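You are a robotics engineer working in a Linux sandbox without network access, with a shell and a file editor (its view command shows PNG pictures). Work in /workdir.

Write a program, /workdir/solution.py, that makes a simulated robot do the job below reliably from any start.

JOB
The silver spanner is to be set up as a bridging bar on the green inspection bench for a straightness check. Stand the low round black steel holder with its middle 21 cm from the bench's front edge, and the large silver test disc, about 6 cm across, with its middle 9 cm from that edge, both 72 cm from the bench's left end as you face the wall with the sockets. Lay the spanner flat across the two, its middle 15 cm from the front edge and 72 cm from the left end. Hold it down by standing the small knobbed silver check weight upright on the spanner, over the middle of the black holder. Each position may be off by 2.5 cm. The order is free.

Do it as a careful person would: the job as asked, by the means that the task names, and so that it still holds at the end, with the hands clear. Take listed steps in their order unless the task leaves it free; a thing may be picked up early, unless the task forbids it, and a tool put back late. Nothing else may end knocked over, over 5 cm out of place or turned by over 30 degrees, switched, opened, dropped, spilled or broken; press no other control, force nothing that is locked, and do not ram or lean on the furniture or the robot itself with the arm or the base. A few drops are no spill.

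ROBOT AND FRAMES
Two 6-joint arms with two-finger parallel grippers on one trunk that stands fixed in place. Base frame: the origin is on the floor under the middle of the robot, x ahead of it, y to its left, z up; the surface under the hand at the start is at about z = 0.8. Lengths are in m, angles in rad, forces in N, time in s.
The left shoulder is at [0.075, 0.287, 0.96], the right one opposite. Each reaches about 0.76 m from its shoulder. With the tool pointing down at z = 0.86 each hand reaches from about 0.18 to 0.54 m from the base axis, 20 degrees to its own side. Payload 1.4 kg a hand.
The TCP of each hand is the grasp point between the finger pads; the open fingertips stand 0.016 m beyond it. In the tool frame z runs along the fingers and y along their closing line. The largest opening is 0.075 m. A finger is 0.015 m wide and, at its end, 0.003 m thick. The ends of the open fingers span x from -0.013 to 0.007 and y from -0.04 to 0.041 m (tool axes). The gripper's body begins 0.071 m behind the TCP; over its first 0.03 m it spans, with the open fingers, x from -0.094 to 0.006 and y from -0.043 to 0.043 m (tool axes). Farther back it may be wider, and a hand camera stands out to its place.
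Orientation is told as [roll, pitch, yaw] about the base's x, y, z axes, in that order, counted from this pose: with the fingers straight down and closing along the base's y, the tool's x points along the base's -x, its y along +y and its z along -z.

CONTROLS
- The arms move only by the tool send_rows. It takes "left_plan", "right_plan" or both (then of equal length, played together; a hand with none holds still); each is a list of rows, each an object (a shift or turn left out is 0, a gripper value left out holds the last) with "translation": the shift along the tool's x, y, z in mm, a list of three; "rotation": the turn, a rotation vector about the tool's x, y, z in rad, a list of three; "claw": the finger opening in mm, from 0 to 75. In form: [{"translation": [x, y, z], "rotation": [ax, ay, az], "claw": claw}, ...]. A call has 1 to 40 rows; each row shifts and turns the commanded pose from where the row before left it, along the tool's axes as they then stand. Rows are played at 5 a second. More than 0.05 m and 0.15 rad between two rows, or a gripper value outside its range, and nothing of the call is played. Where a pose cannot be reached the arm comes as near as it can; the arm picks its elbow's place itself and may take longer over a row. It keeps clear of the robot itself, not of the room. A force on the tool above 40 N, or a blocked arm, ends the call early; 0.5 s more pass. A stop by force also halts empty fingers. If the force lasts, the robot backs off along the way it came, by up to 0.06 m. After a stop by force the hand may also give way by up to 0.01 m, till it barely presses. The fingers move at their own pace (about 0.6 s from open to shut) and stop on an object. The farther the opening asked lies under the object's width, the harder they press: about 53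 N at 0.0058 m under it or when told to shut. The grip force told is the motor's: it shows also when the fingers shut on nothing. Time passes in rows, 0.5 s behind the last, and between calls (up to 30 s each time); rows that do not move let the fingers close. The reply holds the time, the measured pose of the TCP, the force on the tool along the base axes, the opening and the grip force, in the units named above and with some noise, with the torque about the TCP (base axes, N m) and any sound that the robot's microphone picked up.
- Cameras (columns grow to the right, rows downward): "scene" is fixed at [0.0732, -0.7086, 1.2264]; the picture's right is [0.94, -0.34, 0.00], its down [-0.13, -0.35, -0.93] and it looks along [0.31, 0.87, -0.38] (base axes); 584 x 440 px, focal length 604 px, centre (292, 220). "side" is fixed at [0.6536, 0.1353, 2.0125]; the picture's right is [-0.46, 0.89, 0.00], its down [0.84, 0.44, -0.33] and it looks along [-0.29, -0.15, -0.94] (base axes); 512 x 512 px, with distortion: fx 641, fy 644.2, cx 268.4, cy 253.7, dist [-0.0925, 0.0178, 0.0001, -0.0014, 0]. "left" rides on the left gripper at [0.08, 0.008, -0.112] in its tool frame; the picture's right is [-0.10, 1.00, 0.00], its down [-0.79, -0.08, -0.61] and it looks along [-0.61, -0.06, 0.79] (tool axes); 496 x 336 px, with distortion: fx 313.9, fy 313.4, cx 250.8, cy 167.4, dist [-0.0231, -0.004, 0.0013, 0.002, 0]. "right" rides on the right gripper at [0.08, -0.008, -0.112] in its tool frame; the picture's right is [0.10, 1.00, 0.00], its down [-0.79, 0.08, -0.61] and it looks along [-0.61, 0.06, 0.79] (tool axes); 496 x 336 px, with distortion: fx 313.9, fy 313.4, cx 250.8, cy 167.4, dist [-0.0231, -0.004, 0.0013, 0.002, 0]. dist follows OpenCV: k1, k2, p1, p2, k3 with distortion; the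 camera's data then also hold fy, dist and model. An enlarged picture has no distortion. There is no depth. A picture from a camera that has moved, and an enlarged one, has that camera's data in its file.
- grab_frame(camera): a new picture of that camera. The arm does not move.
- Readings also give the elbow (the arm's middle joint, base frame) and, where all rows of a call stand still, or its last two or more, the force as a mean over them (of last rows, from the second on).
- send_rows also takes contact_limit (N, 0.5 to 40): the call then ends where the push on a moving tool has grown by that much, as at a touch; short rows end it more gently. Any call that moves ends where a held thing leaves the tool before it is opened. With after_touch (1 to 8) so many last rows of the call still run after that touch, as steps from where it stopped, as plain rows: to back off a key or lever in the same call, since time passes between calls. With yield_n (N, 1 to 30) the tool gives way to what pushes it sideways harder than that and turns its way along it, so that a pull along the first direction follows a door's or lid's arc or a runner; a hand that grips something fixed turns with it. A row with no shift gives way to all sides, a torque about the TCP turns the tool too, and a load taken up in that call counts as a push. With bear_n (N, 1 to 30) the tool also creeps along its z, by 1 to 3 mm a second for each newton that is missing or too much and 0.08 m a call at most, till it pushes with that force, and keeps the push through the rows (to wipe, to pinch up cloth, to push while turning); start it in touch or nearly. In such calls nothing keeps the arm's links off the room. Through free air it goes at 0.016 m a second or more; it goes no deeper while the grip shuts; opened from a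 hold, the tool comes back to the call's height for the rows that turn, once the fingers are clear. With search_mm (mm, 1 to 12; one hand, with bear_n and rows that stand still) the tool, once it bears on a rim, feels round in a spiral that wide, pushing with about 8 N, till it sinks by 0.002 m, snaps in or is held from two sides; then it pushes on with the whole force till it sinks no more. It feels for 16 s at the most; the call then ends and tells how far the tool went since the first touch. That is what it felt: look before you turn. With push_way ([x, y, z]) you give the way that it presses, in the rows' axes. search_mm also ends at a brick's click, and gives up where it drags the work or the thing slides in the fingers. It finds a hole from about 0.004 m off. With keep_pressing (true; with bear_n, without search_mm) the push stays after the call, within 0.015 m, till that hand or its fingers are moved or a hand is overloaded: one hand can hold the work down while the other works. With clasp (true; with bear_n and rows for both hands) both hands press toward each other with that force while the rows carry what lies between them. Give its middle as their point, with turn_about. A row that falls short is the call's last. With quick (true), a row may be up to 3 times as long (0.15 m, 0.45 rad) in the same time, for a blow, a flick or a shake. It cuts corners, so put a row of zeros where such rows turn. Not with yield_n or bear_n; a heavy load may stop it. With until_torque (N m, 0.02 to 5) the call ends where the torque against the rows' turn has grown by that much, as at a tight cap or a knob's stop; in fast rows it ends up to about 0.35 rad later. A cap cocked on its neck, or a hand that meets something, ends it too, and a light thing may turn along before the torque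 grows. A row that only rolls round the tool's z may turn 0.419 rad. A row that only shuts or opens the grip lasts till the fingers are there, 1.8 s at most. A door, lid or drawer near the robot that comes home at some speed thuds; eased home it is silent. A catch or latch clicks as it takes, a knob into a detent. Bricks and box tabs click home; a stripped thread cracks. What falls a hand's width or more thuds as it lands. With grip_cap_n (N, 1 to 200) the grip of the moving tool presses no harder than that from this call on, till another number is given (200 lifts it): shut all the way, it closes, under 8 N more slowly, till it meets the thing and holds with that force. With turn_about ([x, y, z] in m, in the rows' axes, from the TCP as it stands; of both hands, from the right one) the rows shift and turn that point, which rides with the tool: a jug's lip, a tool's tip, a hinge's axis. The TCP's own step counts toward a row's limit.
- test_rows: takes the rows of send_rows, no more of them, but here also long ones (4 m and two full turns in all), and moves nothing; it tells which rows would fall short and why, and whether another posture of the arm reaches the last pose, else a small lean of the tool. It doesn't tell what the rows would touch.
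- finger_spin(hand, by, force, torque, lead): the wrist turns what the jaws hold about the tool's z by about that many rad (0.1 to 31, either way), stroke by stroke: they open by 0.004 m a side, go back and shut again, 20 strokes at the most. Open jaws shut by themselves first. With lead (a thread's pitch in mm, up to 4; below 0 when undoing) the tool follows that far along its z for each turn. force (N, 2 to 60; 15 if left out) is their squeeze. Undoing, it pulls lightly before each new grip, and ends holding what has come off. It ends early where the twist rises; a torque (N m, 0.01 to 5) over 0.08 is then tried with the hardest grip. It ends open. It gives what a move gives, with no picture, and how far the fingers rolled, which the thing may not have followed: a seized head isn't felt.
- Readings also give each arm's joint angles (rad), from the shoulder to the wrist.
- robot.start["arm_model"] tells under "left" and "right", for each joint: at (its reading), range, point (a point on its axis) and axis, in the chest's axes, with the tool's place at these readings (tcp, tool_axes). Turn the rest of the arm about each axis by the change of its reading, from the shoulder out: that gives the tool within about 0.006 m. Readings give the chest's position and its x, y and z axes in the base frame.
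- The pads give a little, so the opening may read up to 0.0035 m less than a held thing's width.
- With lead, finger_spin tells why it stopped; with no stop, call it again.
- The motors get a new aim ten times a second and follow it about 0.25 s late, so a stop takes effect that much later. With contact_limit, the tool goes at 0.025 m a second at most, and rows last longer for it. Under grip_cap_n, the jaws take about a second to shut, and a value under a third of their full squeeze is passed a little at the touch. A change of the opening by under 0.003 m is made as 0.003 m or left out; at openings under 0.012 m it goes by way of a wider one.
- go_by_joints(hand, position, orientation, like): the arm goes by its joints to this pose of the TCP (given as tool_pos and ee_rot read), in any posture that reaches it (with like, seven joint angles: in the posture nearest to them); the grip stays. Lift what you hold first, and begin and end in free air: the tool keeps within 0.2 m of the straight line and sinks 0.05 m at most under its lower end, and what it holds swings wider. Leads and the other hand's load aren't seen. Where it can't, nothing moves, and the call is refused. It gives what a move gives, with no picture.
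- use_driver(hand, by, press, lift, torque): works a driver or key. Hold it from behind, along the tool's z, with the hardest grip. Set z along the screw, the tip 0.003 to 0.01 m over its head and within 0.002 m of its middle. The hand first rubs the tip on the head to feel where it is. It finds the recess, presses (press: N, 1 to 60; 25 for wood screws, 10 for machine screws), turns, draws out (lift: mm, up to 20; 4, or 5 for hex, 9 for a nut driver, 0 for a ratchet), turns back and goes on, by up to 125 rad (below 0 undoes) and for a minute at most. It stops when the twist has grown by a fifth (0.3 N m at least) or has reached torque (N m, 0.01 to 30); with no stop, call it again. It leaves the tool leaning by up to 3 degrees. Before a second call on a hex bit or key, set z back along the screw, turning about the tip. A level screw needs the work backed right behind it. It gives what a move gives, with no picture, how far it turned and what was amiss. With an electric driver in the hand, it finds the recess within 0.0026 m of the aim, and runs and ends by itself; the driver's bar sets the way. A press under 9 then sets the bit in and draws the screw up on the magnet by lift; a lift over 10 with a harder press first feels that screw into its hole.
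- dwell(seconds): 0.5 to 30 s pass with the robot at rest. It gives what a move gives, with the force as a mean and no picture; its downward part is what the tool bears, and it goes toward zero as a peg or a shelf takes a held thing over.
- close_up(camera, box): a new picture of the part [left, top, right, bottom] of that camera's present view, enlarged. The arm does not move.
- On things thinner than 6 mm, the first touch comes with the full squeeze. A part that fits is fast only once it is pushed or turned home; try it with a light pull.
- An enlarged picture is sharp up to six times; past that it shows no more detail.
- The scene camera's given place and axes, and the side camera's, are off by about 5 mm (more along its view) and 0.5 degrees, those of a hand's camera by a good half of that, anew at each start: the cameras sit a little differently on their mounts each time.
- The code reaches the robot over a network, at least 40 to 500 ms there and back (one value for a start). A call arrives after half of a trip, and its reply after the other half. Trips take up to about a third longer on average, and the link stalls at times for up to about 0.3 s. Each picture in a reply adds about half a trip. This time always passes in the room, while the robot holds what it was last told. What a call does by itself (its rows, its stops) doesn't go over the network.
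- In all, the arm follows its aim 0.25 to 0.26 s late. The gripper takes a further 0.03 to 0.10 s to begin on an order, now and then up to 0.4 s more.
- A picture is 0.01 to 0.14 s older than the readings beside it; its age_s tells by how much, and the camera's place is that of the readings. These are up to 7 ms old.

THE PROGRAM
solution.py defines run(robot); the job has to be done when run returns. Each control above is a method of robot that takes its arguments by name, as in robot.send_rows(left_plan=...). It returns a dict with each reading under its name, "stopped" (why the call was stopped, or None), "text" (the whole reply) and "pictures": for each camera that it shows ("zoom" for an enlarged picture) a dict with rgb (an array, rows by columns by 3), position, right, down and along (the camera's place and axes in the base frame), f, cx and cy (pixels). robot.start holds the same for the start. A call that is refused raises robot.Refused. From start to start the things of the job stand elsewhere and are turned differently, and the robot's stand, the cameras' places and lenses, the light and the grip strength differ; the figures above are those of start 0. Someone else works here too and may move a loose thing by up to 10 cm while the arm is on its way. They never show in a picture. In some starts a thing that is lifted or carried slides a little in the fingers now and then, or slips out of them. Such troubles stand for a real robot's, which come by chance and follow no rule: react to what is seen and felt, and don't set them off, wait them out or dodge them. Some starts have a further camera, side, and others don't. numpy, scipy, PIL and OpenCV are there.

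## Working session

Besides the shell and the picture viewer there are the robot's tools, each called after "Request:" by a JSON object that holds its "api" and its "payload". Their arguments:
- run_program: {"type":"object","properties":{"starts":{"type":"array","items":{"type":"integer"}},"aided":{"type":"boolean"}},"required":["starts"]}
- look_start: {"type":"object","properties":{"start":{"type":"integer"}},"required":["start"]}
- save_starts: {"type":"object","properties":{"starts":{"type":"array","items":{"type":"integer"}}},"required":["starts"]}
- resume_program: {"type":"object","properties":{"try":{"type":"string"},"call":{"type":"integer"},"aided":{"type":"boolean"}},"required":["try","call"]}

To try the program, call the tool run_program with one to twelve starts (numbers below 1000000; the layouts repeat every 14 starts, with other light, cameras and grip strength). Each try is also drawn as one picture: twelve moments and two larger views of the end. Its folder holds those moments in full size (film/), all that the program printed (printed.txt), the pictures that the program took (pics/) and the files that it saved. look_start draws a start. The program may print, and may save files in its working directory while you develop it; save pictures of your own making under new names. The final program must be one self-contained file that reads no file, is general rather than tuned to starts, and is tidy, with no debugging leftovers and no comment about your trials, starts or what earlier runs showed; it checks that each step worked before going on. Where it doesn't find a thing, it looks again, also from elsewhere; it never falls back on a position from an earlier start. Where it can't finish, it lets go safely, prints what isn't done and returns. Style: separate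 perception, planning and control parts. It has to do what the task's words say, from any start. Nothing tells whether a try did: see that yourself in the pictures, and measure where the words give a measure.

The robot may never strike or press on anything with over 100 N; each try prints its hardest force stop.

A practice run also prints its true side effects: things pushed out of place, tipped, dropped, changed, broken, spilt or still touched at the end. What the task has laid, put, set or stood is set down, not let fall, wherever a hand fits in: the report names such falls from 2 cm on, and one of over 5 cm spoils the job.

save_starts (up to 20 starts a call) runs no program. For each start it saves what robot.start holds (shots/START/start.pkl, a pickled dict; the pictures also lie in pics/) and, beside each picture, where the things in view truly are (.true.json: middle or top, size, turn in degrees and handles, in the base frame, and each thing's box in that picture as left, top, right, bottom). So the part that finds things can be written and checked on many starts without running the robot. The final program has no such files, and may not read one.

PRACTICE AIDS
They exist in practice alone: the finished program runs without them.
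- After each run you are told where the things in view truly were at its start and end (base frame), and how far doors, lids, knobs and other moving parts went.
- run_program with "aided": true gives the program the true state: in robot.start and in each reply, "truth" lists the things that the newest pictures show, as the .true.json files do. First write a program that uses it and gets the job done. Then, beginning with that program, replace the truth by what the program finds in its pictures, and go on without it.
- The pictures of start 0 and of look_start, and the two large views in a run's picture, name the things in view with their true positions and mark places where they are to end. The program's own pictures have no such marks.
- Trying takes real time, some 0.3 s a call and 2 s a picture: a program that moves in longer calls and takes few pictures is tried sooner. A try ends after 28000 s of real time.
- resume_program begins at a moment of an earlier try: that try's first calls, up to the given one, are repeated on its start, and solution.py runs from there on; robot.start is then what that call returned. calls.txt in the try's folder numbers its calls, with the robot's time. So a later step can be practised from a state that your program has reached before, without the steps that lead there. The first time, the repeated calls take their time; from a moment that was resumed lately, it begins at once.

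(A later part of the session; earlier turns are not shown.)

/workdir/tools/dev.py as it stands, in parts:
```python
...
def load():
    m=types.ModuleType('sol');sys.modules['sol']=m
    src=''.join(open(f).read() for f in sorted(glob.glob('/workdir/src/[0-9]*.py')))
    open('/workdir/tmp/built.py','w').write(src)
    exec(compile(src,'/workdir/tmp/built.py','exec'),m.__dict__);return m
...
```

```bash
cd /workdir && cat src/35_things.py src/40_scene.py
```

```text
# ----------------------------------------------------------------------------
# Perception: the things of the job
# ----------------------------------------------------------------------------

def circle(radius, z, count, x=0.0):
    """Points on a level circle, and its tangents."""
    angles = (np.arange(count) + 0.5) * 2 * np.pi / count
    cos, sin, zero = np.cos(angles), np.sin(angles), np.zeros(count)
    return np.column_stack([x + radius * cos, radius * sin, zero + z]), np.column_stack([-sin, cos, zero])


class RoundShape:
    """A turned thing, standing on the origin. Its profile and its visible rims are (radius, height) in mm."""

    round = True

    def __init__(self, name, profile, rims, face, tones, sure):
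        self.name, self.tones, self.sure = name, tones, sure
        self.profile, self.rims = np.array(profile) / 1000, np.array(rims) / 1000
        self.radius, self.height = self.profile.max(0)
        self.faces = np.vstack([circle(r / 1000, z / 1000, 8)[0] for r, z in face])
        self.corners = np.vstack([circle(r, z, 12)[0] for r, z in self.profile])
        self.discs = np.array([[0, 0, 0, self.radius]])

    def top_at(self, spots):
        """The height of its top at each spot; nan beside it."""
        return np.where(level_distance(spots, 0) < self.radius, self.height, np.nan)

    def surround(self, eye):
        """Spots on the bench beside the thing that it does not hide."""
        spots = circle(self.radius + 0.008, 0, 16)[0]
        return spots[spots[:, :2] @ eye[:2] > -0.3 * self.radius * np.linalg.norm(eye[:2])]

    def edges(self, eye):
        """Points and tangents of the edges seen from eye."""
        parts = [circle(r, z, int(12 + 900 * r)) for r, z in self.rims]
        across = np.cross(UP, eye) / (np.linalg.norm(eye[:2]) + 1e-9)
        for (r0, z0), (r1, z1) in zip(self.profile, self.profile[1:]):
            if r0 == r1 and np.linalg.norm(eye[:2]) > 0.5 * abs(eye[2]):
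                for z, side in itertools.product(np.arange(z0 + 0.002, z1, 0.003), (-1, 1)):
                    parts.append(([side * r0 * across + z * UP], [UP]))
        points, tangents = (np.vstack(part) for part in zip(*parts))
        rays = (eye - points) / np.linalg.norm(eye - points, axis=1, keepdims=True)
        probes = points[:, None] + rays[:, None] * np.arange(0.002, 0.05, 0.002)[:, None]
        walls = np.interp(probes[..., 2], self.profile[:, 1], self.profile[:, 0], left=0, right=0)
        seen = (np.linalg.norm(probes[..., :2], axis=2) > walls - 0.0004).all(1)
        return points[seen], tangents[seen]


class SpannerShape:
    """The spanner at rest on the origin, with x from its ring to its open head."""

    name, round, tones, sure = "spanner", False, (1, 0.5), 0.6
    height = 0.009
    RING_X, RING_RADIUS, RING_BORE = -0.0767, 0.0103, 0.007
    HEAD_X, HEAD_RADIUS, HEAD_TOP = 0.0723, 0.0147, 0.0058

    def __init__(self):
        xs = np.linspace(-0.064, 0.056, 25)
        halves = np.interp(xs, [-0.064, -0.058, 0, 0.04, 0.058], [0.0065, 0.006, 0.0066, 0.0072, 0.0093])
        shaft = np.column_stack([xs, halves, np.interp(xs, [-0.066, 0.058], [0.0062, 0.005])])
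        parts = [(side, np.gradient(side, axis=0)) for side in (shaft, shaft * [1, -1, 1])]
        for x, radius, z, hidden in ((self.RING_X, self.RING_RADIUS, self.height, (0.8, 1.1)),
                                     (self.RING_X, self.RING_BORE, self.height, (1.1, 1.1)),
                                     (self.HEAD_X, self.HEAD_RADIUS, self.HEAD_TOP, (0.6, 0.75))):
            points, tangents = circle(radius, z, int(12 + 1200 * radius), x)
            seen = (tangents[:, 1] < hidden[0]) & (tangents[:, 1] > -hidden[1])
            parts.append((points[seen], tangents[seen]))
        self.points, self.tangents = (np.vstack(part) for part in zip(*parts))
        self.faces = shaft[::2] * [1, 0, 1]
        self.beside = np.vstack([(shaft[1::4] + [0, 0.008, 0]) * [1, side, 0] for side in (-1, 1)])
        self.corners = np.vstack([circle(radius, z, 12, x)[0] for z in (0, self.height)
                                  for x, radius in ((self.RING_X, self.RING_RADIUS), (self.HEAD_X, self.HEAD_RADIUS))])
        xs = np.linspace(self.RING_X, self.HEAD_X, 13)
        self.discs = np.column_stack([xs, 0 * xs, 0 * xs, np.where(xs > 0.06, self.HEAD_RADIUS, self.RING_RADIUS)])

    def top_at(self, spots):
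        over = level_distance(spots[:, None], self.discs[:, :3]) < self.discs[:, 3]
        return np.where(over[:, 0], self.height, np.where(over.any(1), self.HEAD_TOP, np.nan))

    def surround(self, eye):
        return self.beside

    def edges(self, eye):
        return self.points, self.tangents


HOLDER = RoundShape("holder", profile=[(26, 0), (26, 6), (24, 6.1), (24, 18)],
                    rims=[(26, 0), (25.7, 6), (23.6, 18), (7.2, 18)], face=[(12, 18), (19, 18)],
                    tones=(0, 1), sure=0.45)
DISC = RoundShape("disc", profile=[(32, 0), (32, 15)], rims=[(32, 0), (31.6, 14.7)], face=[(12, 15), (26, 15)],
                  tones=(1, 0.4), sure=0.45)
WEIGHT = RoundShape("weight", profile=[(12, 0), (12, 22), (10.8, 23), (4.5, 23.1), (4.5, 29), (7.5, 30.4),
                                       (7.5, 33.4), (6.3, 35)],
                    rims=[(12, 0), (11.6, 22.4), (6.9, 34.3)], face=[(4, 35), (9.5, 23)],
                    tones=(1, 1), sure=0.42)
SPANNER = SpannerShape()
SHAPES = (HOLDER, DISC, SPANNER, WEIGHT)


class Evidence:
    """What a view shows at each pixel, and how well a shape at a pose agrees with that."""

    def __init__(self, view, hidden=None):
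        self.view, self.eye = view, view.eye
        self.known = view.clear(2) & framed(view.inside.shape, 2)
        if hidden is not None:
            self.known &= ~hidden
        brightness, greenness, redness = view.colours(0.7)
        slopes = sum((cv2.Sobel(layer, -1, 1, 0) / 8 + 1j * cv2.Sobel(layer, -1, 0, 1) / 8) ** 2
                     for layer in (brightness, 1.5 * greenness))
        slope = np.sqrt(slopes) * 10000
        thin = cv2.Canny(slope.real.astype(np.int16), slope.imag.astype(np.int16), 60, 60, L2gradient=True) > 0
        slopes *= (thin & self.known) / (np.abs(slopes) + 0.02 ** 2)
        self.doubled = np.dstack([slopes.real, slopes.imag]).astype(np.float32)
        self.ridges = {}
        green = view.bench_mask()
        level = np.median(brightness[green & self.known]) if (green & self.known).any() else brightness.mean()
        grey = np.clip((0.12 - greenness) / 0.05, 0, 1) * np.clip((0.4 - np.abs(redness)) / 0.15, 0, 1)
        dark = np.clip((level - brightness) / 0.3 + 0.3, 0, 1)
        kinds = np.dstack([grey * (1 - dark), grey * dark, green, self.known])
        self.kinds = (kinds * self.known[..., None]).astype(np.float32)

    def _ridge(self, width):
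        """Edge directions (doubled angles), spread over about that many pixels."""
        level = int(np.clip(round(2 * np.log2(width)), 0, 7))
        if level not in self.ridges:
            sigma = 2 ** (level / 2)
            self.ridges[level] = np.dstack([2.5 * sigma * blurred(self.doubled, sigma), self.known]).astype(np.float32)
        return self.ridges[level]

    def _pixels(self, points, places, axes):
        return self.view.project(places[:, None] + points @ axes.transpose(0, 2, 1), self.eye)

    def edge_support(self, edges, places, axes, slack):
        """For each pose the share of the edges that are found within slack, and the share in view."""
        points, tangents = edges
        pixels = self._pixels(points, places, axes)
        ways = (self._pixels(points + 0.01 * tangents, places, axes) - pixels) @ [1, 1j]
        ways = -ways ** 2 / (np.abs(ways) ** 2 + 1e-9)
        width = slack * self.view.K[0, 0] / np.linalg.norm(places.mean(0) - self.eye.p)
        found = sample(self._ridge(width), pixels)
        support = np.tanh(1.5 * (found[..., 0] * ways.real + found[..., 1] * ways.imag))
        return support.mean(1), found[..., 2].mean(1)

    def colour_support(self, shape, eye, places, axes):
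        """For each pose the share of its face with the shape's colour, and that of green beside it."""
        face, beside = (sample(self.kinds, self._pixels(points, places, axes)).mean(1)
                        for points in (shape.faces, shape.surround(eye)))
        return face[:, :2] @ shape.tones / np.maximum(face[:, 3], 0.3), beside[:, 2] / np.maximum(beside[:, 3], 0.3)

    def fit(self, shape, pose, moves, slack):
        """The best pose nearby; moves are the twists for a step of 1 m, and slack is the first step."""
        moves = np.array(moves, float)
        steps = np.array(list(itertools.product((0, -1, 1, -2, 2), repeat=len(moves)))) @ moves
        while slack > 0.0001:
            edges = shape.edges(pose.local(self.eye.p))
            axes = Rotation.from_rotvec(slack * steps[:, 3:]).as_matrix() @ pose.R
            places = pose.p + slack * steps[:, :3]
            support, seen = self.edge_support(edges, places, axes, slack)
            best = np.argmax(support / np.maximum(seen, 0.3))
            pose, slack = Pose(places[best], axes[best]), slack * 0.55
        return pose

    def rating(self, shape, pose, slack=0.0008, on_bench=True):
        """How well the shape at this pose agrees with the picture (0 to 1), and the share of it in view."""
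        eye, places, axes = pose.local(self.eye.p), pose.p[None], pose.R[None]
        (support,), (seen,) = self.edge_support(shape.edges(eye), places, axes, slack)
        (face,), (beside,) = self.colour_support(shape, eye, places, axes)
        colour = min(1, 0.2 + 1.2 * face) * (min(1, 0.4 + 1.2 * beside) if on_bench else 1)
        return colour * support / max(seen, 0.3), seen

    def candidates(self, shape, near, within, count=3):
        """Level poses round a point, and at its height, at which this view may show the shape."""
        steps = np.arange(-within, within, 0.004)
        places = np.stack(np.broadcast_arrays(near[0] + steps[:, None], near[1] + steps, near[2]), -1).reshape(-1, 3)
        places = places[np.linalg.norm(places - self.eye.p, axis=1) < 0.55]
        spots = shape.faces[::3] if shape.round else np.array([[0, 0, 0.006]])
        kinds = sample(self.kinds, self.view.project(places[:, None] + spots, self.eye))
        places = places[kinds[..., :2].mean(1) @ shape.tones > 0.35]
        if shape.round:
            yaws = np.arctan2(self.eye.p[1] - places[:, 1], self.eye.p[0] - places[:, 0])
        else:
            places, yaws = np.repeat(places, 40, axis=0), np.tile(np.arange(40) * np.pi / 40, len(places))
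        if not len(places):
            return []
        axes, eye = Rotation.from_rotvec(yaws[:, None] * UP).as_matrix(), np.array([0.2, 0, 0.25])
        face, beside = self.colour_support(shape, eye, places, axes)
        colour = np.minimum(1, 0.2 + face) * np.minimum(1, 0.3 + beside)
        order = np.argsort(-colour)[:1200]
        places, axes, colour = places[order], axes[order], colour[order]
        if not shape.round:
            places, colour = np.tile(places, (2, 1)), np.tile(colour, 2)
            axes = np.vstack([axes, axes * [-1, -1, 1]])
        scores = colour * self.edge_support(shape.edges(eye), places, axes, 0.002)[0]
        poses = []
        while len(poses) < count and scores.max() > 0.15:
            best = scores.argmax()
            poses.append(Pose(places[best], axes[best]))
            alike = shape.round or axes[:, :, 0] @ axes[best, :, 0] > 0
            scores[alike & (np.linalg.norm(places - places[best], axis=1) < 0.015)] = 0
        return poses


def level_moves(shape):
    """The twists by which a shape can lie elsewhere on a level top."""
    return np.diag([1, 1, 0, 0, 0, 1 / 0.07])[[0, 1] if shape.round else [0, 1, 5]]


# ----------------------------------------------------------------------------
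# Perception: keeping track of the things
# ----------------------------------------------------------------------------

class Scene:
    """Where the bench and the things are believed to be. A thing in `missing` was not at its last pose."""

    def __init__(self, bench_map, corner, views):
        self.map, self.corner = bench_map, corner
        self.relief = Relief(corner)
        self.poses, self.missing = {}, set(SHAPES)
        for view in views:
            self.relief.carve(view)
        for shape in SHAPES:
            self.find(shape, views)

    def others(self, shape):
        return [(other, pose) for other, pose in self.poses.items() if other is not shape and other not in self.missing]

    def put(self, shape, pose):
        self.poses[shape] = pose
        self.missing.discard(shape)
        self.relief.exempt(pose.apply(shape.discs[:, :3]), shape.discs[:, 3])

    def top_under(self, spots, shapes):
        """The height of the bench, or of one of these things, under each spot."""
        tops = np.full(len(spots), BENCH_Z)
        for shape, pose in self.others(None):
            if shape in shapes:
                local = pose.local(spots)
                faces = shape.top_at(local)
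                tops = np.fmax(tops, pose.apply(np.column_stack([local[:, :2], faces]))[:, 2])
        return tops

    def resting(self, shape, pose):
        """The pose in which the thing, at that place, rests on the bench or on other things."""
        if shape is not SPANNER:
            top = self.top_under(pose.p[None], (HOLDER, DISC, SPANNER) if shape is WEIGHT else ())[0]
            return Pose([*pose.p[:2], top])
        xs = np.linspace(shape.RING_X, shape.HEAD_X, 30)
        tops = self.top_under(pose.p + xs[:, None] * heading(pose.yaw), (HOLDER, DISC))
        behind, ahead = xs[xs < 0, None], xs[xs > 0]
        slopes = (tops[xs > 0] - tops[xs < 0, None]) / (ahead - behind)
        middles = tops[xs > 0] - slopes * ahead
        pitch = -np.arctan(slopes.flat[middles.argmax()])
        return Pose([*pose.p[:2], middles.max()], rotation([0, 0, pose.yaw]) @ rotation([0, pitch, 0]))

    def _evidence(self, shape, view, held):
        """The view's evidence, without what things on top of the shape or before it hide."""
        bodies = [] if held is None else [held[1].apply(held[0].corners)]
        own = self.poses.get(shape)
        for other, pose in self.others(shape) if own else ():
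            rise = pose.p[2] - own.p[2]
            nearer = level_distance(pose.p, view.eye.p) < level_distance(own.p, view.eye.p)
            if (held is None or other is not held[0]) and (rise > 0.003 or (rise > -0.003 and nearer)):
                bodies.append(pose.apply(other.corners))
        return Evidence(view, view.outline_mask(bodies, view.eye))

    def _fitted(self, shape, evidence, pose):
        for slack in (0.002, 0.001):
            pose = evidence.fit(shape, self.resting(shape, pose), level_moves(shape), slack)
        return pose

    def _guesses(self, shape, evidence, near, within):
        guesses = evidence.candidates(shape, [*near[:2], BENCH_Z], within)
        for other, pose in self.others(shape) if shape in (SPANNER, WEIGHT) and shape in self.poses else ():
            if other in (HOLDER, DISC) and level_distance(pose.p, near) < within + 0.05:
                if shape is WEIGHT:
                    guesses += evidence.candidates(shape, pose.p + 0.02 * UP, other.radius, count=1)
                else:
                    guesses += evidence.candidates(shape, pose.p + 0.012 * UP, 0.1, count=2)
        return guesses

    def _possible(self, shape, pose):
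        """Whether the pose is on the bench and not inside another thing."""
        on_bench = self.corner.local(pose.p)
        return on_bench[0] > 0 > on_bench[1] and all(
            gap_between(shape, pose, other, its) > -0.004 or abs(pose.p[2] - its.p[2]) > 0.003
            for other, its in self.others(shape))

    def _rating(self, shape, evidence, pose, slack=0.0008):
        rating, seen = evidence.rating(shape, pose, slack, on_bench=pose.p[2] < BENCH_Z + 0.003)
        return rating * self._possible(shape, pose), seen

    def find(self, shape, views):
        """Take the thing to be where these views agree best, if they agree well enough."""
        evidences = [self._evidence(shape, view, None) for view in views]
        best, best_rating = None, 0.75 * shape.sure
        for evidence in evidences:
            last = [self.poses[shape]] if shape in self.poses else []
            for guess in last + self._guesses(shape, evidence, evidence.eye.p, 0.5):
                pose = self._fitted(shape, evidence, guess)
                if self._rating(shape, evidence, pose)[0] < 0.7 * shape.sure:
                    continue
                ratings, seen = np.array([self._rating(shape, each, pose, 0.0012) for each in evidences]).T
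                distances = np.array([np.linalg.norm(pose.p - each.eye.p) for each in evidences])
                weights = (seen > 0.6) * (seen * np.minimum(1, 0.3 / distances)) ** 2
                rating = weights @ ratings / (weights.sum() + 0.3)
                if rating > best_rating:
                    best, best_rating = pose, rating
        if best is not None:
            self.put(shape, best)
        return best is not None

    def follow(self, shape, view, focus, held):
        """Check a thing against a new view; the thing in focus is measured anew. Tells whether it was seen."""
        believed = self.poses[shape]
        evidence = self._evidence(shape, view, held)
        rating, seen = self._rating(shape, evidence, believed, 0.0012)
        expected = seen > (0.25 if focus else 0.7) and np.linalg.norm(believed.p - evidence.eye.p) < 0.35
        options = []
        if expected:
            pose = self._fitted(shape, evidence, believed)
            rating = self._rating(shape, evidence, pose)[0]
            if rating > shape.sure and not focus and level_distance(pose.p, believed.p) < 0.005:
                return True
            if rating > 0.6 * shape.sure:
                options.append((rating + 0.08, pose if focus or rating > shape.sure else believed))
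        for guess in self._guesses(shape, evidence, believed.p, 0.13):
            pose = self._fitted(shape, evidence, guess)
            rating, seen = self._rating(shape, evidence, pose)
            elsewhere = level_distance(pose.p, believed.p) > 0.02
            if seen > 0.6 and rating > shape.sure and (expected or (elsewhere and rating > 1.2 * shape.sure)):
                options.append((rating, pose))
        if options:
            self.put(shape, max(options, key=lambda option: option[0])[1])
        elif expected or focus:
            self.missing.add(shape)
        return bool(options)

    def observe(self, view, focus=(), held=None):
        """Take in a new view. held is the carried shape with its pose on the tool; tells which things were seen."""
        hidden = view.outline_mask([held[1].apply(held[0].corners)], view.camera.mount) if held else None
        self.map.place(view, hidden)
        if held:
            held = (held[0], view.tool @ held[1])
        else:
            self.relief.carve(view)
        return [shape for shape in SHAPES if shape not in self.missing and not (held and shape is held[0])
                and self.follow(shape, view, shape in focus, held)]


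def gap_between(shape, pose, other, other_pose):
    """The level distance between two things' outlines."""
    distances = level_distance(pose.apply(shape.discs[:, :3])[:, None], other_pose.apply(other.discs[:, :3]))
    return (distances - shape.discs[:, 3:] - other.discs[:, 3]).min()


def measure_in_hand(shape, view, on_tool):
    """The held thing's pose on the tool, starting from the expected one, and the rating of that fit."""
    evidence, tool = Evidence(view), view.tool
    moves = np.zeros((3, 6))
    moves[0, :3], moves[1, :3] = tool.R @ on_tool.R[:, 0], tool.R @ on_tool.R[:, 2]
    moves[2, 3:] = tool.R[:, 1] / (0.04 if shape.round else 0.07)
    pose = evidence.fit(shape, tool @ on_tool, moves if shape.round else moves[1:], 0.0015)
    return tool.inverse() @ pose, evidence.rating(shape, pose, on_bench=False)[0]
```

```bash
cd /workdir && cat src/50_planning.py src/60_control.py
```

```text
# ----------------------------------------------------------------------------
# Planning: what goes where, and in which order
# ----------------------------------------------------------------------------

FROM_LEFT_END = 0.72
FROM_FRONT_EDGE = {HOLDER: 0.21, DISC: 0.09, SPANNER: 0.15, WEIGHT: 0.21}
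# The weight stands on the flat root of the spanner's open head, this far from the spanner's middle.
# That is a little more than asked, so the holder and the other two share the difference.
SEAT = 0.066


def asked_place(scene, shape):
    return scene.corner.apply([FROM_FRONT_EDGE[shape], -FROM_LEFT_END, 0])


def goal_of(scene, shape):
    """Where the thing is to be set, given where the things under it are."""
    if shape in (HOLDER, DISC):
        share = (SEAT - FROM_FRONT_EDGE[HOLDER] + FROM_FRONT_EDGE[SPANNER]) / 2
        return Pose(asked_place(scene, shape) + scene.corner.R[:, 0] * (share if shape is HOLDER else -share))
    holder = scene.poses[HOLDER].p
    if shape is SPANNER:
        span = holder - scene.poses[DISC].p
        yaw = np.arctan2(span[1], span[0])
        return scene.resting(SPANNER, level_pose(holder - SEAT * heading(yaw), yaw))
    spanner = scene.poses[SPANNER]
    along = np.clip(spanner.local(holder)[0], SEAT - 0.002, SEAT + 0.002)
    return scene.resting(WEIGHT, Pose(spanner.apply([along, 0, 0])))


def in_place(scene, shape):
    """Whether the thing is as the job asks, with room to spare."""
    if shape in scene.missing or level_distance(scene.poses[shape].p, asked_place(scene, shape)) > 0.016:
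        return False
    pose = scene.poses[shape]
    if shape is SPANNER:
        return (in_place(scene, HOLDER) and in_place(scene, DISC)
                and level_distance(pose.apply([SEAT, 0, 0]), scene.poses[HOLDER].p) < 0.009
                and level_distance(pose.apply([shape.RING_X, 0, 0]), scene.poses[DISC].p) < DISC.radius - 0.005)
    if shape is WEIGHT:
        return (in_place(scene, SPANNER) and pose.tilt < 0.2
                and level_distance(pose.p, scene.poses[HOLDER].p) < 0.013
                and level_distance(pose.p, scene.poses[SPANNER].apply([SEAT, 0, 0])) < 0.008)
    return True


def next_move(scene):
    """The thing to move next, and whether it goes to its goal rather than aside; None if all is in place."""
    for shape in SHAPES:
        if in_place(scene, shape):
            continue
        pose, goal = scene.poses[shape], goal_of(scene, shape)
        for other, its in reversed(scene.others(shape)):
            on_top = its.p[2] > pose.p[2] + 0.003 and gap_between(shape, pose, other, its) < 0
            in_the_way = (shape is not WEIGHT and not in_place(scene, other)
                          and gap_between(shape, goal, other, its) < 0.02)
            if on_top or in_the_way:
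                return other, False
        return shape, True
    return None


def free_poses(scene, shape, yaw, near):
    """Poses on the bare bench, away from the things and from their goals, the nearest first."""
    taken = scene.others(shape) + [(other, Pose(asked_place(scene, other), scene.corner.R))
                                   for other in SHAPES if other is not shape]
    poses = []
    for x, y in itertools.product(np.arange(0.08, 0.31, 0.03), np.arange(-0.27, 0.28, 0.03)):
        pose = level_pose(scene.corner.apply([x, y - FROM_LEFT_END, 0]), yaw)
        spots = pose.apply(shape.discs[:, :3])
        if (min(gap_between(shape, pose, other, its) for other, its in taken) > 0.045
                and (scene.relief.distance(spots) - shape.discs[:, 3]).min() > 0.03
                and scene.corner.local(spots)[:, 0].min() > 0.05):
            poses.append(pose)
    return sorted(poses, key=lambda pose: level_distance(pose.p, near))


# ----------------------------------------------------------------------------
# Planning: grasps and paths
# ----------------------------------------------------------------------------

@dataclass
class Grip:
    """How a thing is held: its width, the opening round it, and the fingertips' height over its foot."""
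    width: float
    opening: float
    tip_height: float
    best_lean: float


GRIPS = {HOLDER: Grip(0.05, 0.075, 0.003, 0.45), DISC: Grip(0.064, 0.075, 0.0025, 0.45),
         SPANNER: Grip(0.013, 0.045, 0.0, 0.15), WEIGHT: Grip(0.024, 0.055, 0.006, 0.3)}
LEANS = np.radians(np.arange(0, 46, 5))
CARRY_HEIGHT = 0.025
TRUNK_FRONT, TRUNK_TOP = 0.15, 0.92


def hold_of(shape, yaw, lean):
    """The tool's pose in the frame of the thing that it holds."""
    axes = tool_axes(yaw, lean)
    place = -axes @ [0.006 * lean / (np.pi / 4), 0, 0.016]
    place[2] = GRIPS[shape].tip_height - min((axes @ [x, 0, 0.016])[2] for x in (-0.006, 0.006))
    return Pose(place, axes)


def backed_off(tool, distance):
    """The tool drawn back that far, half way between straight up and along its fingers."""
    way = UP - tool.R[:, 2]
    return tool.shifted(distance * way / np.linalg.norm(way))


def gripper_skin(opening):
    """Points on the fingers, the gripper's body, the wrist and the camera, in the tool frame."""
    points = []
    for side, depth in itertools.product((-1, 1), np.arange(0, 0.088, 0.0125)):
        for x in np.linspace(0.006, -0.006 - depth, 2 + int(depth / 0.025)):
            points.append([x, side * (opening / 2 + 0.003 + 0.22 * depth), 0.016 - depth])
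    points += itertools.product((-0.094, -0.04, 0.015), np.linspace(-0.07, 0.07, 7), (-0.075, -0.1))
    points += itertools.product((0.067, 0.095), (-0.022, 0.022), (-0.097, -0.127))
    points += [[-0.03 + 0.035 * np.cos(a), 0.035 * np.sin(a), z] for a in np.arange(6) * 1.047 for z in (-0.14, -0.2)]
    return np.array(points)


def clearances(scene, points, taken=None):
    """Each point's distance from the clutter, from the robot's trunk and from the things but the taken one."""
    distances = np.minimum(scene.relief.distance(points), np.hypot(np.maximum(points[..., 0] - TRUNK_FRONT, 0),
                                                                   np.maximum(points[..., 2] - TRUNK_TOP, 0)))
    for shape, pose in scene.others(taken):
        local = pose.local(points)
        beside = (level_distance(local[..., None, :], shape.discs[:, :3]) - shape.discs[:, 3]).min(-1)
        distances = np.minimum(distances, np.hypot(np.maximum(beside, 0), np.maximum(local[..., 2] - shape.height, 0)))
    return distances


def crowding(scene, shape, tool):
    """A cost for how near the open gripper comes to anything else while it reaches for the thing."""
    skin = gripper_skin(GRIPS[shape].opening)
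    points = np.array([backed_off(tool, distance).apply(skin) for distance in (0, 0.02, 0.05)])
    wanted = np.where(skin[:, 2] > -0.02, 0.012, 0.022)
    return np.sum((np.maximum(wanted - clearances(scene, points, shape), 0) / 0.005) ** 2)


def workable(arm, tool):
    """Whether the arm reaches this grasp with some reserve, and the poses above it."""
    seed = np.r_[arm.azimuth(tool.p), arm.home[1:5], 0.0]
    for pose in (tool, backed_off(tool, 0.06), tool.shifted(0.04 * UP + 0.008 * heading(arm.azimuth(tool.p)))):
        seed = arm.solve(pose, seed, margin=0.07)
        if seed is None:
            return False
    return True


@dataclass
class Transfer:
    """A hand takes the thing at start and sets it down at end; hold is the tool's pose in the thing's frame."""
    hand: str
    start: Pose
    end: Pose
    hold: Pose


def best_stance(scene, arm, shape, pose, hold):
    """(cost, pose) for the best way to stand at the thing, or None. A round thing counts as turned to suit."""
    azimuth = arm.azimuth(pose.p)
    options = []
    for turn in np.radians([0, 15, -15, 30, -30, 45, -45, 60, -60, 90, -90]) if shape.round else [0]:
        turned = level_pose(pose.p, azimuth + turn) if shape.round else pose
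        tool = turned @ hold
        skew = wrapped(np.arctan2(-tool.R[0, 1], tool.R[1, 1]) - 0.6 * azimuth)
        options.append((crowding(scene, shape, tool) + 2 * skew ** 2, turned, tool))
    for cost, turned, tool in sorted(options, key=lambda option: option[0]):
        if workable(arm, tool):
            return cost, turned
    return None


def plan_transfer(scene, arms, shape, start, end):
    """The best way to move the thing in one grasp, or None."""
    best, least = None, 150.0
    options = [(4 * (lean - GRIPS[shape].best_lean) ** 2 + 3 * level_distance(start.p, arm.points[0]), hand, yaw, lean)
               for hand, arm in arms.items() for yaw in ((0,) if shape.round else (0, np.pi)) for lean in LEANS]
    for cost, hand, yaw, lean in sorted(options):
        hold, poses = hold_of(shape, yaw, lean), []
        for pose in (start, end):
            stance = best_stance(scene, arms[hand], shape, pose, hold) if cost < least else None
            cost += stance[0] if stance else np.inf
            poses.append(stance and stance[1])
        if cost < least:
            best, least = Transfer(hand, *poses, hold), cost
    return best


def plan_move(scene, arms, shape, to_goal):
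    """A transfer toward the thing's goal or aside, and whether it ends at the goal; or None."""
    scene.relief.update()
    start = scene.poses[shape]
    if to_goal:
        goal = goal_of(scene, shape)
        transfer = plan_transfer(scene, arms, shape, start, goal)
        if transfer:
            return transfer, True
        spots = free_poses(scene, shape, start.yaw + wrapped(goal.yaw - start.yaw) / 2, (start.p + goal.p) / 2)
    else:
        spots = free_poses(scene, shape, start.yaw, start.p)
    for spot in spots[:15]:
        transfer = plan_transfer(scene, arms, shape, start, spot)
        if transfer and level_distance(spot.p, start.p) > 0.02:
            return transfer, False
    return None


def between(start, end, step):
    """Poses on the straight way from start to end, the last of them end."""
    twist = start.twist_to(end)
    count = int(np.ceil(max(np.linalg.norm(twist[:3]), 0.2 * np.linalg.norm(twist[3:]), 1e-6) / step))
    return [start.toward(end, share) for share in np.arange(1, count + 1) / count]


def carry_route(scene, shape, start, end):
    """The carried thing's poses from above start to above end: over the bench, and round things rather than over."""
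    best, least = None, np.inf
    shifts = np.arange(-3, 4) * 0.04
    for x, y in itertools.product(shifts, shifts):
        via = start.toward(end, 0.5).shifted([x, y, 0])
        route = [start] + between(start, via, 0.01) + between(via, end, 0.01)
        places = np.array([pose.p for pose in route])
        spots = np.array([pose.apply(shape.discs[:, :3]) for pose in route])
        spots[..., 2] = BENCH_Z
        tops = np.full(len(route), BENCH_Z)
        for other, its in scene.others(shape):
            gaps = (level_distance(spots[:, :, None], its.apply(other.discs[:, :3]))
                    - shape.discs[:, 3:] - other.discs[:, 3]).min((1, 2))
            tops = np.where(gaps < 0.015, np.maximum(tops, its.p[2] + other.height), tops)
        room = np.minimum(scene.relief.distance(spots), scene.corner.local(spots)[..., 0]) - shape.discs[:, 3]
        along = np.r_[0, np.cumsum(level_distance(places[1:], places[:-1]))]
        cost = along[-1] + np.sum(tops - BENCH_Z) + 2 * np.sum(np.maximum(0.025 - room.min(1), 0))
        if cost < least:
            heights = np.max(tops + 0.009 - np.abs(along[:, None] - along), axis=1).clip(BENCH_Z + CARRY_HEIGHT)
            best, least = [Pose([*pose.p[:2], z], pose.R) for pose, z in zip(route, heights)], cost
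    return best


def joint_steps(arm, start, end, step):
    """Joint angles from start to end, so many that the tool moves by about step from one to the next."""
    poses = [arm.read_pose(start + share * (end - start)) for share in np.linspace(0, 1, 7)]
    twists = np.array([a.twist_to(b) for a, b in zip(poses, poses[1:])])
    longest = max(np.linalg.norm(twists[:, :3], axis=1).max(), 0.3 * np.linalg.norm(twists[:, 3:], axis=1).max())
    count = max(1, int(np.ceil(6 * longest / step)))
    return [start + share * (end - start) for share in np.arange(1, count + 1) / count]


def travel_route(scene, arm, joints, target, opening):
    """Joint angles by which the empty hand gets to the target pose clear of everything, or None."""
    def raised(pose, seed):
        for height, back in ((0.1, 0.04), (0.06, 0.03), (0.03, 0.03), (0.0, 0.04)):
            rise = np.clip(BENCH_Z + 0.17 - pose.p[2], 0, height)
            found = arm.solve(pose.shifted(rise * UP - back * heading(arm.azimuth(pose.p))), seed)
            if found is not None:
                return found
        return seed

    end = arm.solve(target, np.r_[arm.azimuth(target.p), arm.home[1:5], 0.0], margin=0.02)
    if end is None:
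        return None
    if scene is None:
        return [end]
    leave, arrive = raised(arm.true_pose(joints), joints), raised(target, end)
    middle = np.r_[(leave[0] + arrive[0]) / 2, arm.home[1:5], (leave[5] + arrive[5]) / 2]
    skin = gripper_skin(opening)
    best, most = None, -np.inf
    for route in ([end], [arrive, end], [leave, end], [leave, arrive, end], [leave, middle, arrive, end]):
        steps = [joints] + [each for a, b in zip([joints] + route, route) for each in joint_steps(arm, a, b, 0.015)]
        points = np.array([arm.true_pose(each).apply(skin) for each in steps])
        room = np.minimum(clearances(scene, points), points[..., 2] - BENCH_Z).min(1)
        if room.min() > min(0.03, 0.85 * room[0], 0.85 * room[-1]):
            return route
        if room[1:-1].min(initial=1) > most:
            best, most = route, room[1:-1].min(initial=1)
    return best


def stations(*rows):
    return [Pose(row[:3], tool_axes(*np.radians(row[3:]))) for row in rows]


# Tool poses (x, y, z, yaw and lean in degrees) whose pictures overlap and cover all that the arms reach.
SURVEY = {
    "left": stations((0.28, 0.12, 0.98, 0, -5), (0.40, 0.10, 0.95, -20, 12), (0.43, 0.20, 1.02, 0, 22),
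                     (0.33, 0.20, 0.92, -10, 20), (0.27, 0.28, 0.98, 0, -5), (0.38, 0.26, 0.96, 35, 0),
                     (0.42, 0.40, 1.00, 20, 10), (0.28, 0.44, 0.98, 15, -5), (0.30, 0.54, 0.98, 30, 0)),
    "right": stations((0.27, -0.45, 0.98, 0, -5), (0.42, -0.36, 1.00, 0, 10), (0.34, -0.25, 0.92, -10, 22),
                      (0.27, -0.26, 0.98, 15, -5), (0.40, -0.20, 0.96, 40, 0), (0.43, -0.18, 1.02, 0, 20),
                      (0.42, -0.03, 1.02, 25, 24), (0.33, 0.00, 0.96, 25, 5), (0.28, -0.10, 0.98, 0, -5))}
PARKED = dict(zip(HANDS, stations((0.27, 0.5, 0.98, 0, 0), (0.27, -0.45, 0.98, 0, -5))))


def vantage_points(arms, spot):
    """(hand, tool pose) for looking at a spot and all round it, the nearer hand first."""
    for hand in sorted(HANDS, key=lambda name: level_distance(spot, arms[name].points[0])):
        arm = arms[hand]
        for ahead, aside in ((0, 0), (0.07, 0), (-0.08, 0), (0, 0.09), (0, -0.09)):
            aim = spot + [ahead, aside, 0]
            yaw = max(0.6 * arm.azimuth(aim), -0.3)
            for lean, short in ((0.0, 0.02), (0.15, 0.05), (0.3, 0.09), (0.45, 0.14), (0.5, 0.2)):
                tool = Pose([*(aim - short * heading(yaw))[:2], BENCH_Z + 0.14], tool_axes(yaw, lean))
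                if 0.24 < tool.p[0] < 0.52 and arm.solve(tool, arm.home, margin=0.06) is not None:
                    yield hand, tool
                    break


# ----------------------------------------------------------------------------
# Control: one arm
# ----------------------------------------------------------------------------

class Trouble(Exception):
    """A step did not work out; the text says what happened."""


class Hand:
    """Moves one arm. Its soft joints trail their command, so the command leads by the friction's lag and a bias."""

    LAG = np.array([0.004, 0.010, 0.0065, 0.004, 0.004, 0.005])

    def __init__(self, robot, name):
        self.robot, self.name = robot, name
        self.arm = ArmModel(robot.start, name)
        self.camera = HandCamera(robot.start, name)
        self.bias, self.ways = np.zeros(6), np.zeros(6)
        self._note(robot.start)
        self.told = reported_pose(robot.start, name)

    def _note(self, reply):
        self.reply = reply
        joints = reported_joints(reply, self.name)
        tool, _, jacobian = self.arm.chain(joints)
        miss = tool.twist_to(reported_pose(reply, self.name))
        self.joints = joints + np.linalg.solve(jacobian.T @ jacobian + 1e-4 * np.eye(6), jacobian.T @ miss)

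    @property
    def tool(self):
        return self.arm.true_pose(self.joints)

    @property
    def opening(self):
        return self.reply[self.name + "_width"]

    def _send(self, poses, opening=None, **options):
        """Play commanded poses as rows; returns why they ended early, or None."""
        rows, told = [], self.told
        for pose in poses:
            twist = told.twist_to(pose)
            count = int(max(np.linalg.norm(twist[:3]) / 0.048, np.linalg.norm(twist[3:]) / 0.145)) + 1
            for part in [told.toward(pose, share) for share in np.arange(1, count + 1) / count]:
                step, told = told.inverse() @ part, part
                row = {"translation": (1000 * step.p).tolist(), "rotation": rotation_vector(step.R).tolist()}
                rows.append((row if opening is None else dict(row, claw=1000 * opening), part))
        for first in range(0, len(rows), 40):
            batch = rows[first:first + 40]
            self._note(self.robot.send_rows(**{self.name + "_plan": [row for row, _ in batch]}, **options))
            self.told = batch[-1][1]
            if self.reply["stopped"] or "out of reach" in self.reply["text"]:
                self.told, self.ways = reported_pose(self.reply, self.name), np.zeros(6)
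                return self.reply["stopped"] or "out of reach"
        return None

    def _drive(self, path, touching=False, **options):
        """Go through these joint angles, one to a row, and learn the bias unless the hand touches something."""
        poses, turned_at = [], self.joints
        for joints in path:
            moving = np.abs(joints - turned_at) > 0.0012
            self.ways = np.where(moving, np.sign(joints - turned_at), self.ways)
            turned_at = np.where(moving, joints, turned_at)
            command = np.clip(joints + self.bias + self.LAG * self.ways, *(self.arm.limits + [[0.003], [-0.003]]))
            poses.append(self.arm.read_pose(command))
        stop = self._send(poses, **options)
        if stop:
            raise Trouble(f"the {self.name} arm stopped: {stop}")
        if not touching:
            self.bias = np.clip(command - self.joints - self.LAG * self.ways, -0.08, 0.08)

    def travel(self, route, opening=None):
        """Go by the joints through the route's joint angles."""
        legs = zip([self.joints] + route, route)
        self._drive([each for a, b in legs for each in joint_steps(self.arm, a, b, 0.04)], opening=opening)

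    def follow(self, poses, **options):
        """Go through these tool poses, one to a row."""
        path = [self.joints]
        for pose in poses:
            path.append(self.arm.solve(pose, path[-1], margin=0.005))
            if path[-1] is None:
                raise Trouble(f"the {self.name} arm does not reach")
        self._drive(path[1:], **options)

    def move(self, pose, step=0.015, **options):
        self.follow(between(self.tool, pose, step), **options)

    def settle(self, pose, tolerance=0.0008):
        """Correct the command until the tool rests at the pose."""
        for _ in range(3):
            miss = self.tool.twist_to(pose)
            if np.linalg.norm(miss[:3]) < tolerance and np.linalg.norm(miss[3:]) < 10 * tolerance:
                return
            self.move(pose)

    def grip(self, opening):
        stop = self._send([self.told], opening=opening)
        if stop:
            raise Trouble(f"the {self.name} hand stopped: {stop}")

    def view(self):
        picture = self.robot.grab_frame(camera=self.name)["pictures"][self.name]
        return View(picture, self.name, self.camera, self.arm, self.reply)
```

```bash
cd /workdir && cat src/70_job.py; cat tools/dev.py tools/calls.py tools/recorder.py tmp/t10.py
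```

```text
# ----------------------------------------------------------------------------
# Control: the job
# ----------------------------------------------------------------------------

class Job:
    def __init__(self, robot):
        self.hands = {name: Hand(robot, name) for name in HANDS}
        self.arms = {name: hand.arm for name, hand in self.hands.items()}
        self.scene = None

    def go(self, hand, pose, opening=FULL_OPENING):
        """Bring an empty hand to a pose in free air, with the other one out of its way."""
        for other in self.hands.values():
            if other is not hand and pose is not PARKED[hand.name]:
                self.park(other)
        route = travel_route(self.scene, hand.arm, hand.joints, pose, max(opening, hand.opening))
        if route is None:
            raise Trouble(f"the {hand.name} arm does not reach")
        hand.travel(route, opening)

    def park(self, hand):
        if np.linalg.norm(hand.tool.p - PARKED[hand.name].p) > 0.08:
            self.go(hand, PARKED[hand.name])

    def survey(self):
        views = []
        for name, hand in self.hands.items():
            own = []
            for pose in SURVEY[name]:
                self.go(hand, pose)
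                own.append(hand.view())
            calibrate_camera(hand.camera, own)
            views += own
        bench_map = BenchMap(views)
        corner = find_bench_corner(views)
        if corner is None:
            raise Trouble("the bench's front edge and left end were not found")
        self.scene = Scene(bench_map, corner, views)
        self.scene.relief.update()

    def look(self, hand, *focus, held=None):
        """Take a picture; tells whether it shows the things in focus."""
        return set(focus) <= set(self.scene.observe(hand.view(), focus, held))

    def search(self, shape):
        """Look for a missing thing round its last place, then all over the bench."""
        last = self.scene.poses.get(shape)
        points = itertools.chain(vantage_points(self.arms, last.p) if last else (),
                                 ((name, pose) for name in HANDS for pose in SURVEY[name]))
        views = []
        for name, pose in points:
            self.go(self.hands[name], pose)
            views.append(self.hands[name].view())
            self.scene.observe(views[-1])
            if self.scene.find(shape, views[-4:]):
                return True
        return False

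    def reach(self, hand, shape, transfer):
        """Bring the open fingers round the thing; False if it is no longer where the plan has it."""
        def grasp():
            pose = self.scene.poses[shape]
            return (Pose(pose.p, transfer.start.R) if shape.round else pose) @ transfer.hold

        self.go(hand, backed_off(grasp(), 0.06), GRIPS[shape].opening)
        for distance in (0.025, 0.003):
            if not self.look(hand, shape) or level_distance(self.scene.poses[shape].p, transfer.start.p) > 0.012:
                hand.move(backed_off(hand.tool, 0.06 - distance - 0.03))
                return False
            hand.move(backed_off(grasp(), distance), 0.008)
            hand.settle(backed_off(grasp(), distance))
        self.look(hand, shape)
        hand.move(grasp(), 0.002, touching=True)
        return True

    def lower(self, hand, pose):
        """Go down to the pose, and on in short steps until the tool is borne."""
        hand.move(pose, 0.003, touching=True)
        for depth in np.arange(1, 9) * 0.0015:
            hand.move(pose.shifted(-depth * UP), touching=True)
            if hand.tool.p[2] > pose.p[2] - depth + 0.004:
                return

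    def transfer(self, shape, transfer, to_goal):
        hand, grip, scene = self.hands[transfer.hand], GRIPS[shape], self.scene
        if not self.reach(hand, shape, transfer):
            return
        start = Pose(scene.poses[shape].p, transfer.start.R) if shape.round else scene.poses[shape]
        try:
            if shape is SPANNER:
                self.lower(hand, start @ transfer.hold)
            hand.grip(0)
            if abs(hand.opening - grip.width + 0.001) > 0.005:
                raise Trouble(f"the {shape.name} is not in the fingers")
            on_tool = hand.tool.inverse() @ start
            on_tool = Pose(on_tool.p * [1, 0, 1], transfer.hold.R.T)
            on_tool, _ = measure_in_hand(shape, hand.view(), on_tool)
            route = carry_route(scene, shape, start, transfer.end)
            hand.move(route[0] @ on_tool.inverse(), 0.008)
            hand.settle(route[0] @ on_tool.inverse(), 0.003)
            on_tool, _ = measure_in_hand(shape, hand.view(), on_tool)
            hand.follow([pose @ on_tool.inverse() for pose in route[:0:-2][::-1]])
            view = hand.view()
            under = {SPANNER: (HOLDER, DISC), WEIGHT: (SPANNER,)}.get(shape, ()) if to_goal else ()
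            scene.observe(view, (), (shape, on_tool))
            on_tool, _ = measure_in_hand(shape, view, on_tool)
            end = transfer.end
            above = end.shifted(0.007 * UP) @ on_tool.inverse()
            hand.move(above, 0.005)
            hand.settle(above)
            hand.view()
            self.lower(hand, end @ on_tool.inverse())
            scene.put(shape, scene.resting(shape, hand.tool @ on_tool))
        except Trouble as trouble:
            print(trouble)
            scene.poses[shape] = scene.resting(shape, level_pose(hand.tool.p, start.yaw))
            scene.missing.add(shape)
        hand.grip(grip.opening)
        hand.move(backed_off(hand.tool, 0.06), 0.012)
        if shape not in scene.missing:
            self.look(hand, shape)

    def run(self):
        self.survey()
        for _ in range(12):
            for shape in SHAPES:
                if shape in self.scene.missing and not self.search(shape):
                    raise Trouble(f"the {shape.name} was not found")
            move = next_move(self.scene)
            if move is None:
                break
            plan = plan_move(self.scene, self.arms, *move)
            if plan is None:
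                raise Trouble(f"the {move[0].name} is out of reach")
            self.transfer(move[0], *plan)
        for hand in self.hands.values():
            self.park(hand)


def run(robot):
    try:
        Job(robot).run()
    except Trouble as trouble:
        print(trouble)
import sys,glob,pickle,types,time
import numpy as np,cv2
np.set_printoptions(suppress=True,linewidth=200,precision=1)
def load():
    m=types.ModuleType('sol');sys.modules['sol']=m
    src=''.join(open(f).read() for f in sorted(glob.glob('/workdir/src/[0-9]*.py')))
    open('/workdir/tmp/built.py','w').write(src)
    exec(compile(src,'/workdir/tmp/built.py','exec'),m.__dict__);return m
S=load()
def read(run):
    d=pickle.load(open(f'/workdir/runs/{run}/log.pkl','rb'));st=d['start']
    arms={h:S.ArmModel(st,h) for h in S.HANDS};cams={h:S.HandCamera(st,h) for h in S.HANDS}
    V=[];last=st;T={t['name']:t for t in st.get('truth',[])}
    for e in d['log']:
        r=e['reply']
        if 't' in r: last=r
        if 'T' in e: T={**e['T'],**T}
        for k,p in r.get('pictures',{}).items():
            if k in S.HANDS or (k=='zoom' and e.get('cam') in S.HANDS):
                h=e['hand'];v=S.View(p,h,cams[h],arms[h],last);v.tag=e['tag'];v.truth={t['name']:t for t in r.get('truth',[])};V.append(v)
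    return st,arms,cams,V,T
def sheet(ims,n,out='/workdir/tmp/a.png',scale=1):
    ims=[cv2.resize(i,None,fx=scale,fy=scale,interpolation=cv2.INTER_AREA) if scale!=1 else i for i in ims]
    H=max(i.shape[0] for i in ims);W=max(i.shape[1] for i in ims);M=np.zeros(((len(ims)+n-1)//n*H,n*W,3),np.uint8)
    for k,i in enumerate(ims): M[k//n*H:k//n*H+i.shape[0],k%n*W:k%n*W+i.shape[1]]=i if i.ndim==3 else i[...,None]
    cv2.imwrite(out,M[:,:,::-1])
ref=np.load('/workdir/tools/map.npz')
def prepared(run):
    """survey-calibrated views (cached)"""
    st,arms,cams,V,T=read(run);sv=[v for v in V if v.tag=='sweep'][:20]
    for h in S.HANDS: S.calibrate_camera(cams[h],[v for v in sv if v.hand==h])
    M=S.BenchMap(sv)
    b=T['inspection bench front']['top'];R=S.Sheet(np.round([b[0]*1000-180,b[1]*1000-500]),S.blurred(ref['t'],0.7),ref['ok'].astype(np.float32))
    f=R.match(M.sheet,30);A,_=cv2.estimateAffine2D(f[0][:,:2]*1000,f[1][:,:2]*1000,ransacReprojThreshold=5)
    tomap=lambda p:np.r_[(A@np.r_[p[0]*1000,p[1]*1000,1])/1000,p[2]]
    return st,arms,cams,V,T,sv,M,tomap
RUNS=['007_start%d'%i for i in (0,2,3,5,6,7)]
N={'holder':'threaded bolt holder','disc':'hardness test block','spanner':'spanner','weight':'check weight'}
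def crop(v,sh,q,txt='',half=50,k=3):
    c=v.project(q.p+[0,0,.008]);M=np.array([[k,0,k*(half-c[0])],[0,k,k*(half-c[1])]],float)
    im=cv2.warpAffine(v.rgb,M,(2*half*k,)*2,flags=cv2.INTER_CUBIC)
    for p in v.project(q.apply(sh.edges(q.local(v.eye.p))[0])): cv2.circle(im,tuple(np.round((M@np.r_[p,1])*16).astype(int).tolist()),12,(255,0,0),-1,cv2.LINE_AA,4)
    cv2.putText(im,txt,(2,12),0,.45,(255,255,0));return im
import sys;sys.path.insert(0,'/workdir/tools')
from dev import *
run=sys.argv[1];a=int(sys.argv[2]);b=int(sys.argv[3])
d=pickle.load(open(f'/workdir/runs/{run}/calls.pkl','rb'));last=d['start']
for i,e in enumerate(d['log'],1):
    r=e['reply'];w=[x for x in e['where'] if x not in('run','call','_send','_drive','follow','<module>','_run')]
    if a<=i<b:
        if e['call']=='send_rows':
            h='left' if 'left_plan' in e['kw'] else 'right';rows=e['kw'][h+'_plan'];P=S.reported_pose(last,h)
            cmd=P.R@np.sum([x['translation'] for x in rows],0)
            print(i,'%.0f'%r['t'],h[0],'/'.join(w[-3:]),len(rows),'cmd',cmd,'got',(np.array(r[h+'_tool_pos'])-P.p)*1000,'z %.1f'%(r[h+'_tool_pos'][2]*1000-800),'F',np.array(r[h+'_ft_force']),'w %.1f'%(r[h+'_width']*1000),(r['stopped'] or '')[:60])
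        else:
            T={t['name']:t for t in r.get('truth',[])}
            print(i,'  pic','/'.join(w[-3:-1]),*[f"{k[0]}{(np.array(T[n]['centre'])*1000-[0,0,800]).astype(int).tolist()}t{T[n].get('tilt')}" for k,n in N.items() if n in T])
    if 't' in r: last=r


# dev only: record every call and the program's beliefs
import pickle, traceback, time as _time
class _Rec:
    def __init__(s, robot):
        s.robot, s.start, s.Refused, s.log = robot, robot.start, robot.Refused, []
    def __getattr__(s, name):
        def call(**kw):
            reply = getattr(s.robot, name)(**kw)
            s.log.append(dict(call=name, kw=kw, reply=dict(reply), where=[f.name for f in traceback.extract_stack()[:-1]][-7:]))
            return reply
        return call
_run = run
def run(robot):
    rec = _Rec(robot)
    try:
        _run(rec)
    finally:
        pickle.dump(dict(start=dict(robot.start), log=rec.log), open('calls.pkl', 'wb'))
import sys;sys.path.insert(0,'tools')
from dev import *
for run in RUNS+['006_start1']:
    st,arms,cams,V,T,sv,M,tomap=prepared(run)
    t0=time.time();sc=S.Scene(M,S.find_bench_corner(sv),sv);print(run,'scene %.1f'%(time.time()-t0),[s.name for s in sc.missing])
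    while True:
        mv=S.next_move(sc)
        if mv is None: break
        t0=time.time();pl=S.plan_move(sc,arms,*mv)
        if pl is None: print('  no plan',mv[0].name);break
        tr,fin=pl;a,b=tr.start@tr.hold,tr.end@tr.hold;t1=time.time()
        rt=S.carry_route(sc,mv[0],tr.start,tr.end)
        print('  ',mv[0].name,mv[1],fin,tr.hand,'lean %.0f'%np.degrees(np.arccos(-a.R[2,2])),'yaw %.0f %.0f'%(np.degrees(tr.start.yaw),np.degrees(tr.end.yaw)),'crowd %.1f %.1f'%(S.crowding(sc,mv[0],a),S.crowding(sc,mv[0],b)),'route',len(rt),'%.0f'%(max(p.p[2] for p in rt)*1000-800),'t %.1f %.1f'%(t1-t0,time.time()-t1))
        sc.put(mv[0],sc.resting(mv[0],tr.end))
```

```bash
cd /workdir && git init -q 2>/dev/null; cat > .gitignore <<'E'
runs
shots
tmp
start0
__pycache__
E
git add -A >/dev/null 2>&1; git commit -qm "first pipeline" 2>&1 | tail -1
cat > tmp/lay.py <<'E'
import json,glob,numpy as np
N={'holder':'threaded bolt holder','disc':'hardness test block','spanner':'spanner','weight':'check weight'}
import pickle
for s in list(range(14))+[14,15,28]:
    T={}
    for f in glob.glob(f'/workdir/shots/{s}/pics/*.true.json'):
        d=json.load(open(f))
        for t in (d if isinstance(d,list) else d.get('things',d)): T[t['name']]=t
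    b=T.get('inspection bench front',{}).get('top')
    print(s,b and b[:2],*[f"{k[0]}({T[n]['centre'][0]:.3f},{T[n]['centre'][1]:.3f})"+(f"y{T[n].get('turn',T[n].get('yaw'))}" if k=='spanner' else '') for k,n in N.items() if n in T])
print(T['spanner'])
E
python3 tmp/lay.py; ls runs; du -sh runs
```

```text
bash: line 66: git: command not found
0 [0.37, -0.05] h(0.573,-0.055) d(0.496,-0.141) s(0.475,0.092)y0.0 w(0.369,-0.214)
1 [0.42, -0.05] h(0.571,0.034) d(0.550,-0.158) s(0.423,0.256)y0.0 w(0.348,-0.150)
2 [0.42, -0.1] h(0.592,-0.047) d(0.588,-0.164) s(0.476,0.176)y0.0 w(0.371,-0.162)
3 [0.42, -0.05] h(0.596,-0.083) d(0.593,-0.188) s(0.404,0.188)y0.0 w(0.340,-0.179)
4 [0.42, -0.05] h(0.624,0.060) d(0.582,-0.068) s(0.438,0.157)y0.0 w(0.324,-0.123)
5 [0.47, -0.1] h(0.625,-0.050) d(0.663,-0.245) s(0.493,0.022)y0.0 w(0.409,-0.315)
6 [0.47, -0.1] h(0.679,0.038) d(0.653,-0.182) s(0.539,0.098)y0.0 w(0.425,-0.194)
7 [0.37, -0.1] h(0.540,0.006) d(0.568,-0.150) s(0.379,0.101)y0.0 w(0.255,-0.129)
8 [0.42, -0.1] h(0.563,-0.121) d(0.554,-0.205) s(0.494,0.126)y0.0 w(0.331,-0.163)
9 [0.37, -0.05] h(0.493,0.012) d(0.570,-0.205) s(0.341,0.181)y0.0 w(0.287,-0.146)
10 [0.42, -0.05] h(0.590,0.043) d(0.584,-0.120) s(0.447,0.086)y0.0 w(0.327,-0.181)
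11 [0.42, -0.05] h(0.576,0.012) d(0.603,-0.100) s(0.385,0.271)y0.0 w(0.315,-0.154)
12 [0.47, 0.0] h(0.616,0.066) d(0.607,-0.102) s(0.462,0.132)y0.0 w(0.399,-0.159)
13 [0.42, -0.1] h(0.573,-0.057) d(0.546,-0.199) s(0.480,0.057)y0.0 w(0.388,-0.273)
14 [0.37, -0.05] h(0.573,-0.055) d(0.496,-0.141) s(0.475,0.092)y0.0 w(0.369,-0.214)
15 [0.42, -0.05] h(0.571,0.034) d(0.550,-0.158) s(0.423,0.256)y0.0 w(0.348,-0.150)
28 [0.37, -0.05] h(0.573,-0.055) d(0.496,-0.141) s(0.475,0.092)y0.0 w(0.369,-0.214)
{'name': 'spanner', 'centre': [0.475, 0.092, 0.804], 'size': [0.174, 0.03, 0.009], 'yaw': 0.0, 'tilt': 1, 'foot_top_z': [0.798, 0.809], 'handles': [[0.476, 0.091, 0.804]], 'box': [273, 135, 299, 234]}
003_start5
004_start0
005_start2
005_start5
005_start7
006_start1
007_start0
007_start2
007_start3
007_start5
007_start6
007_start7
008_start0
009_start0
407M	runs
```

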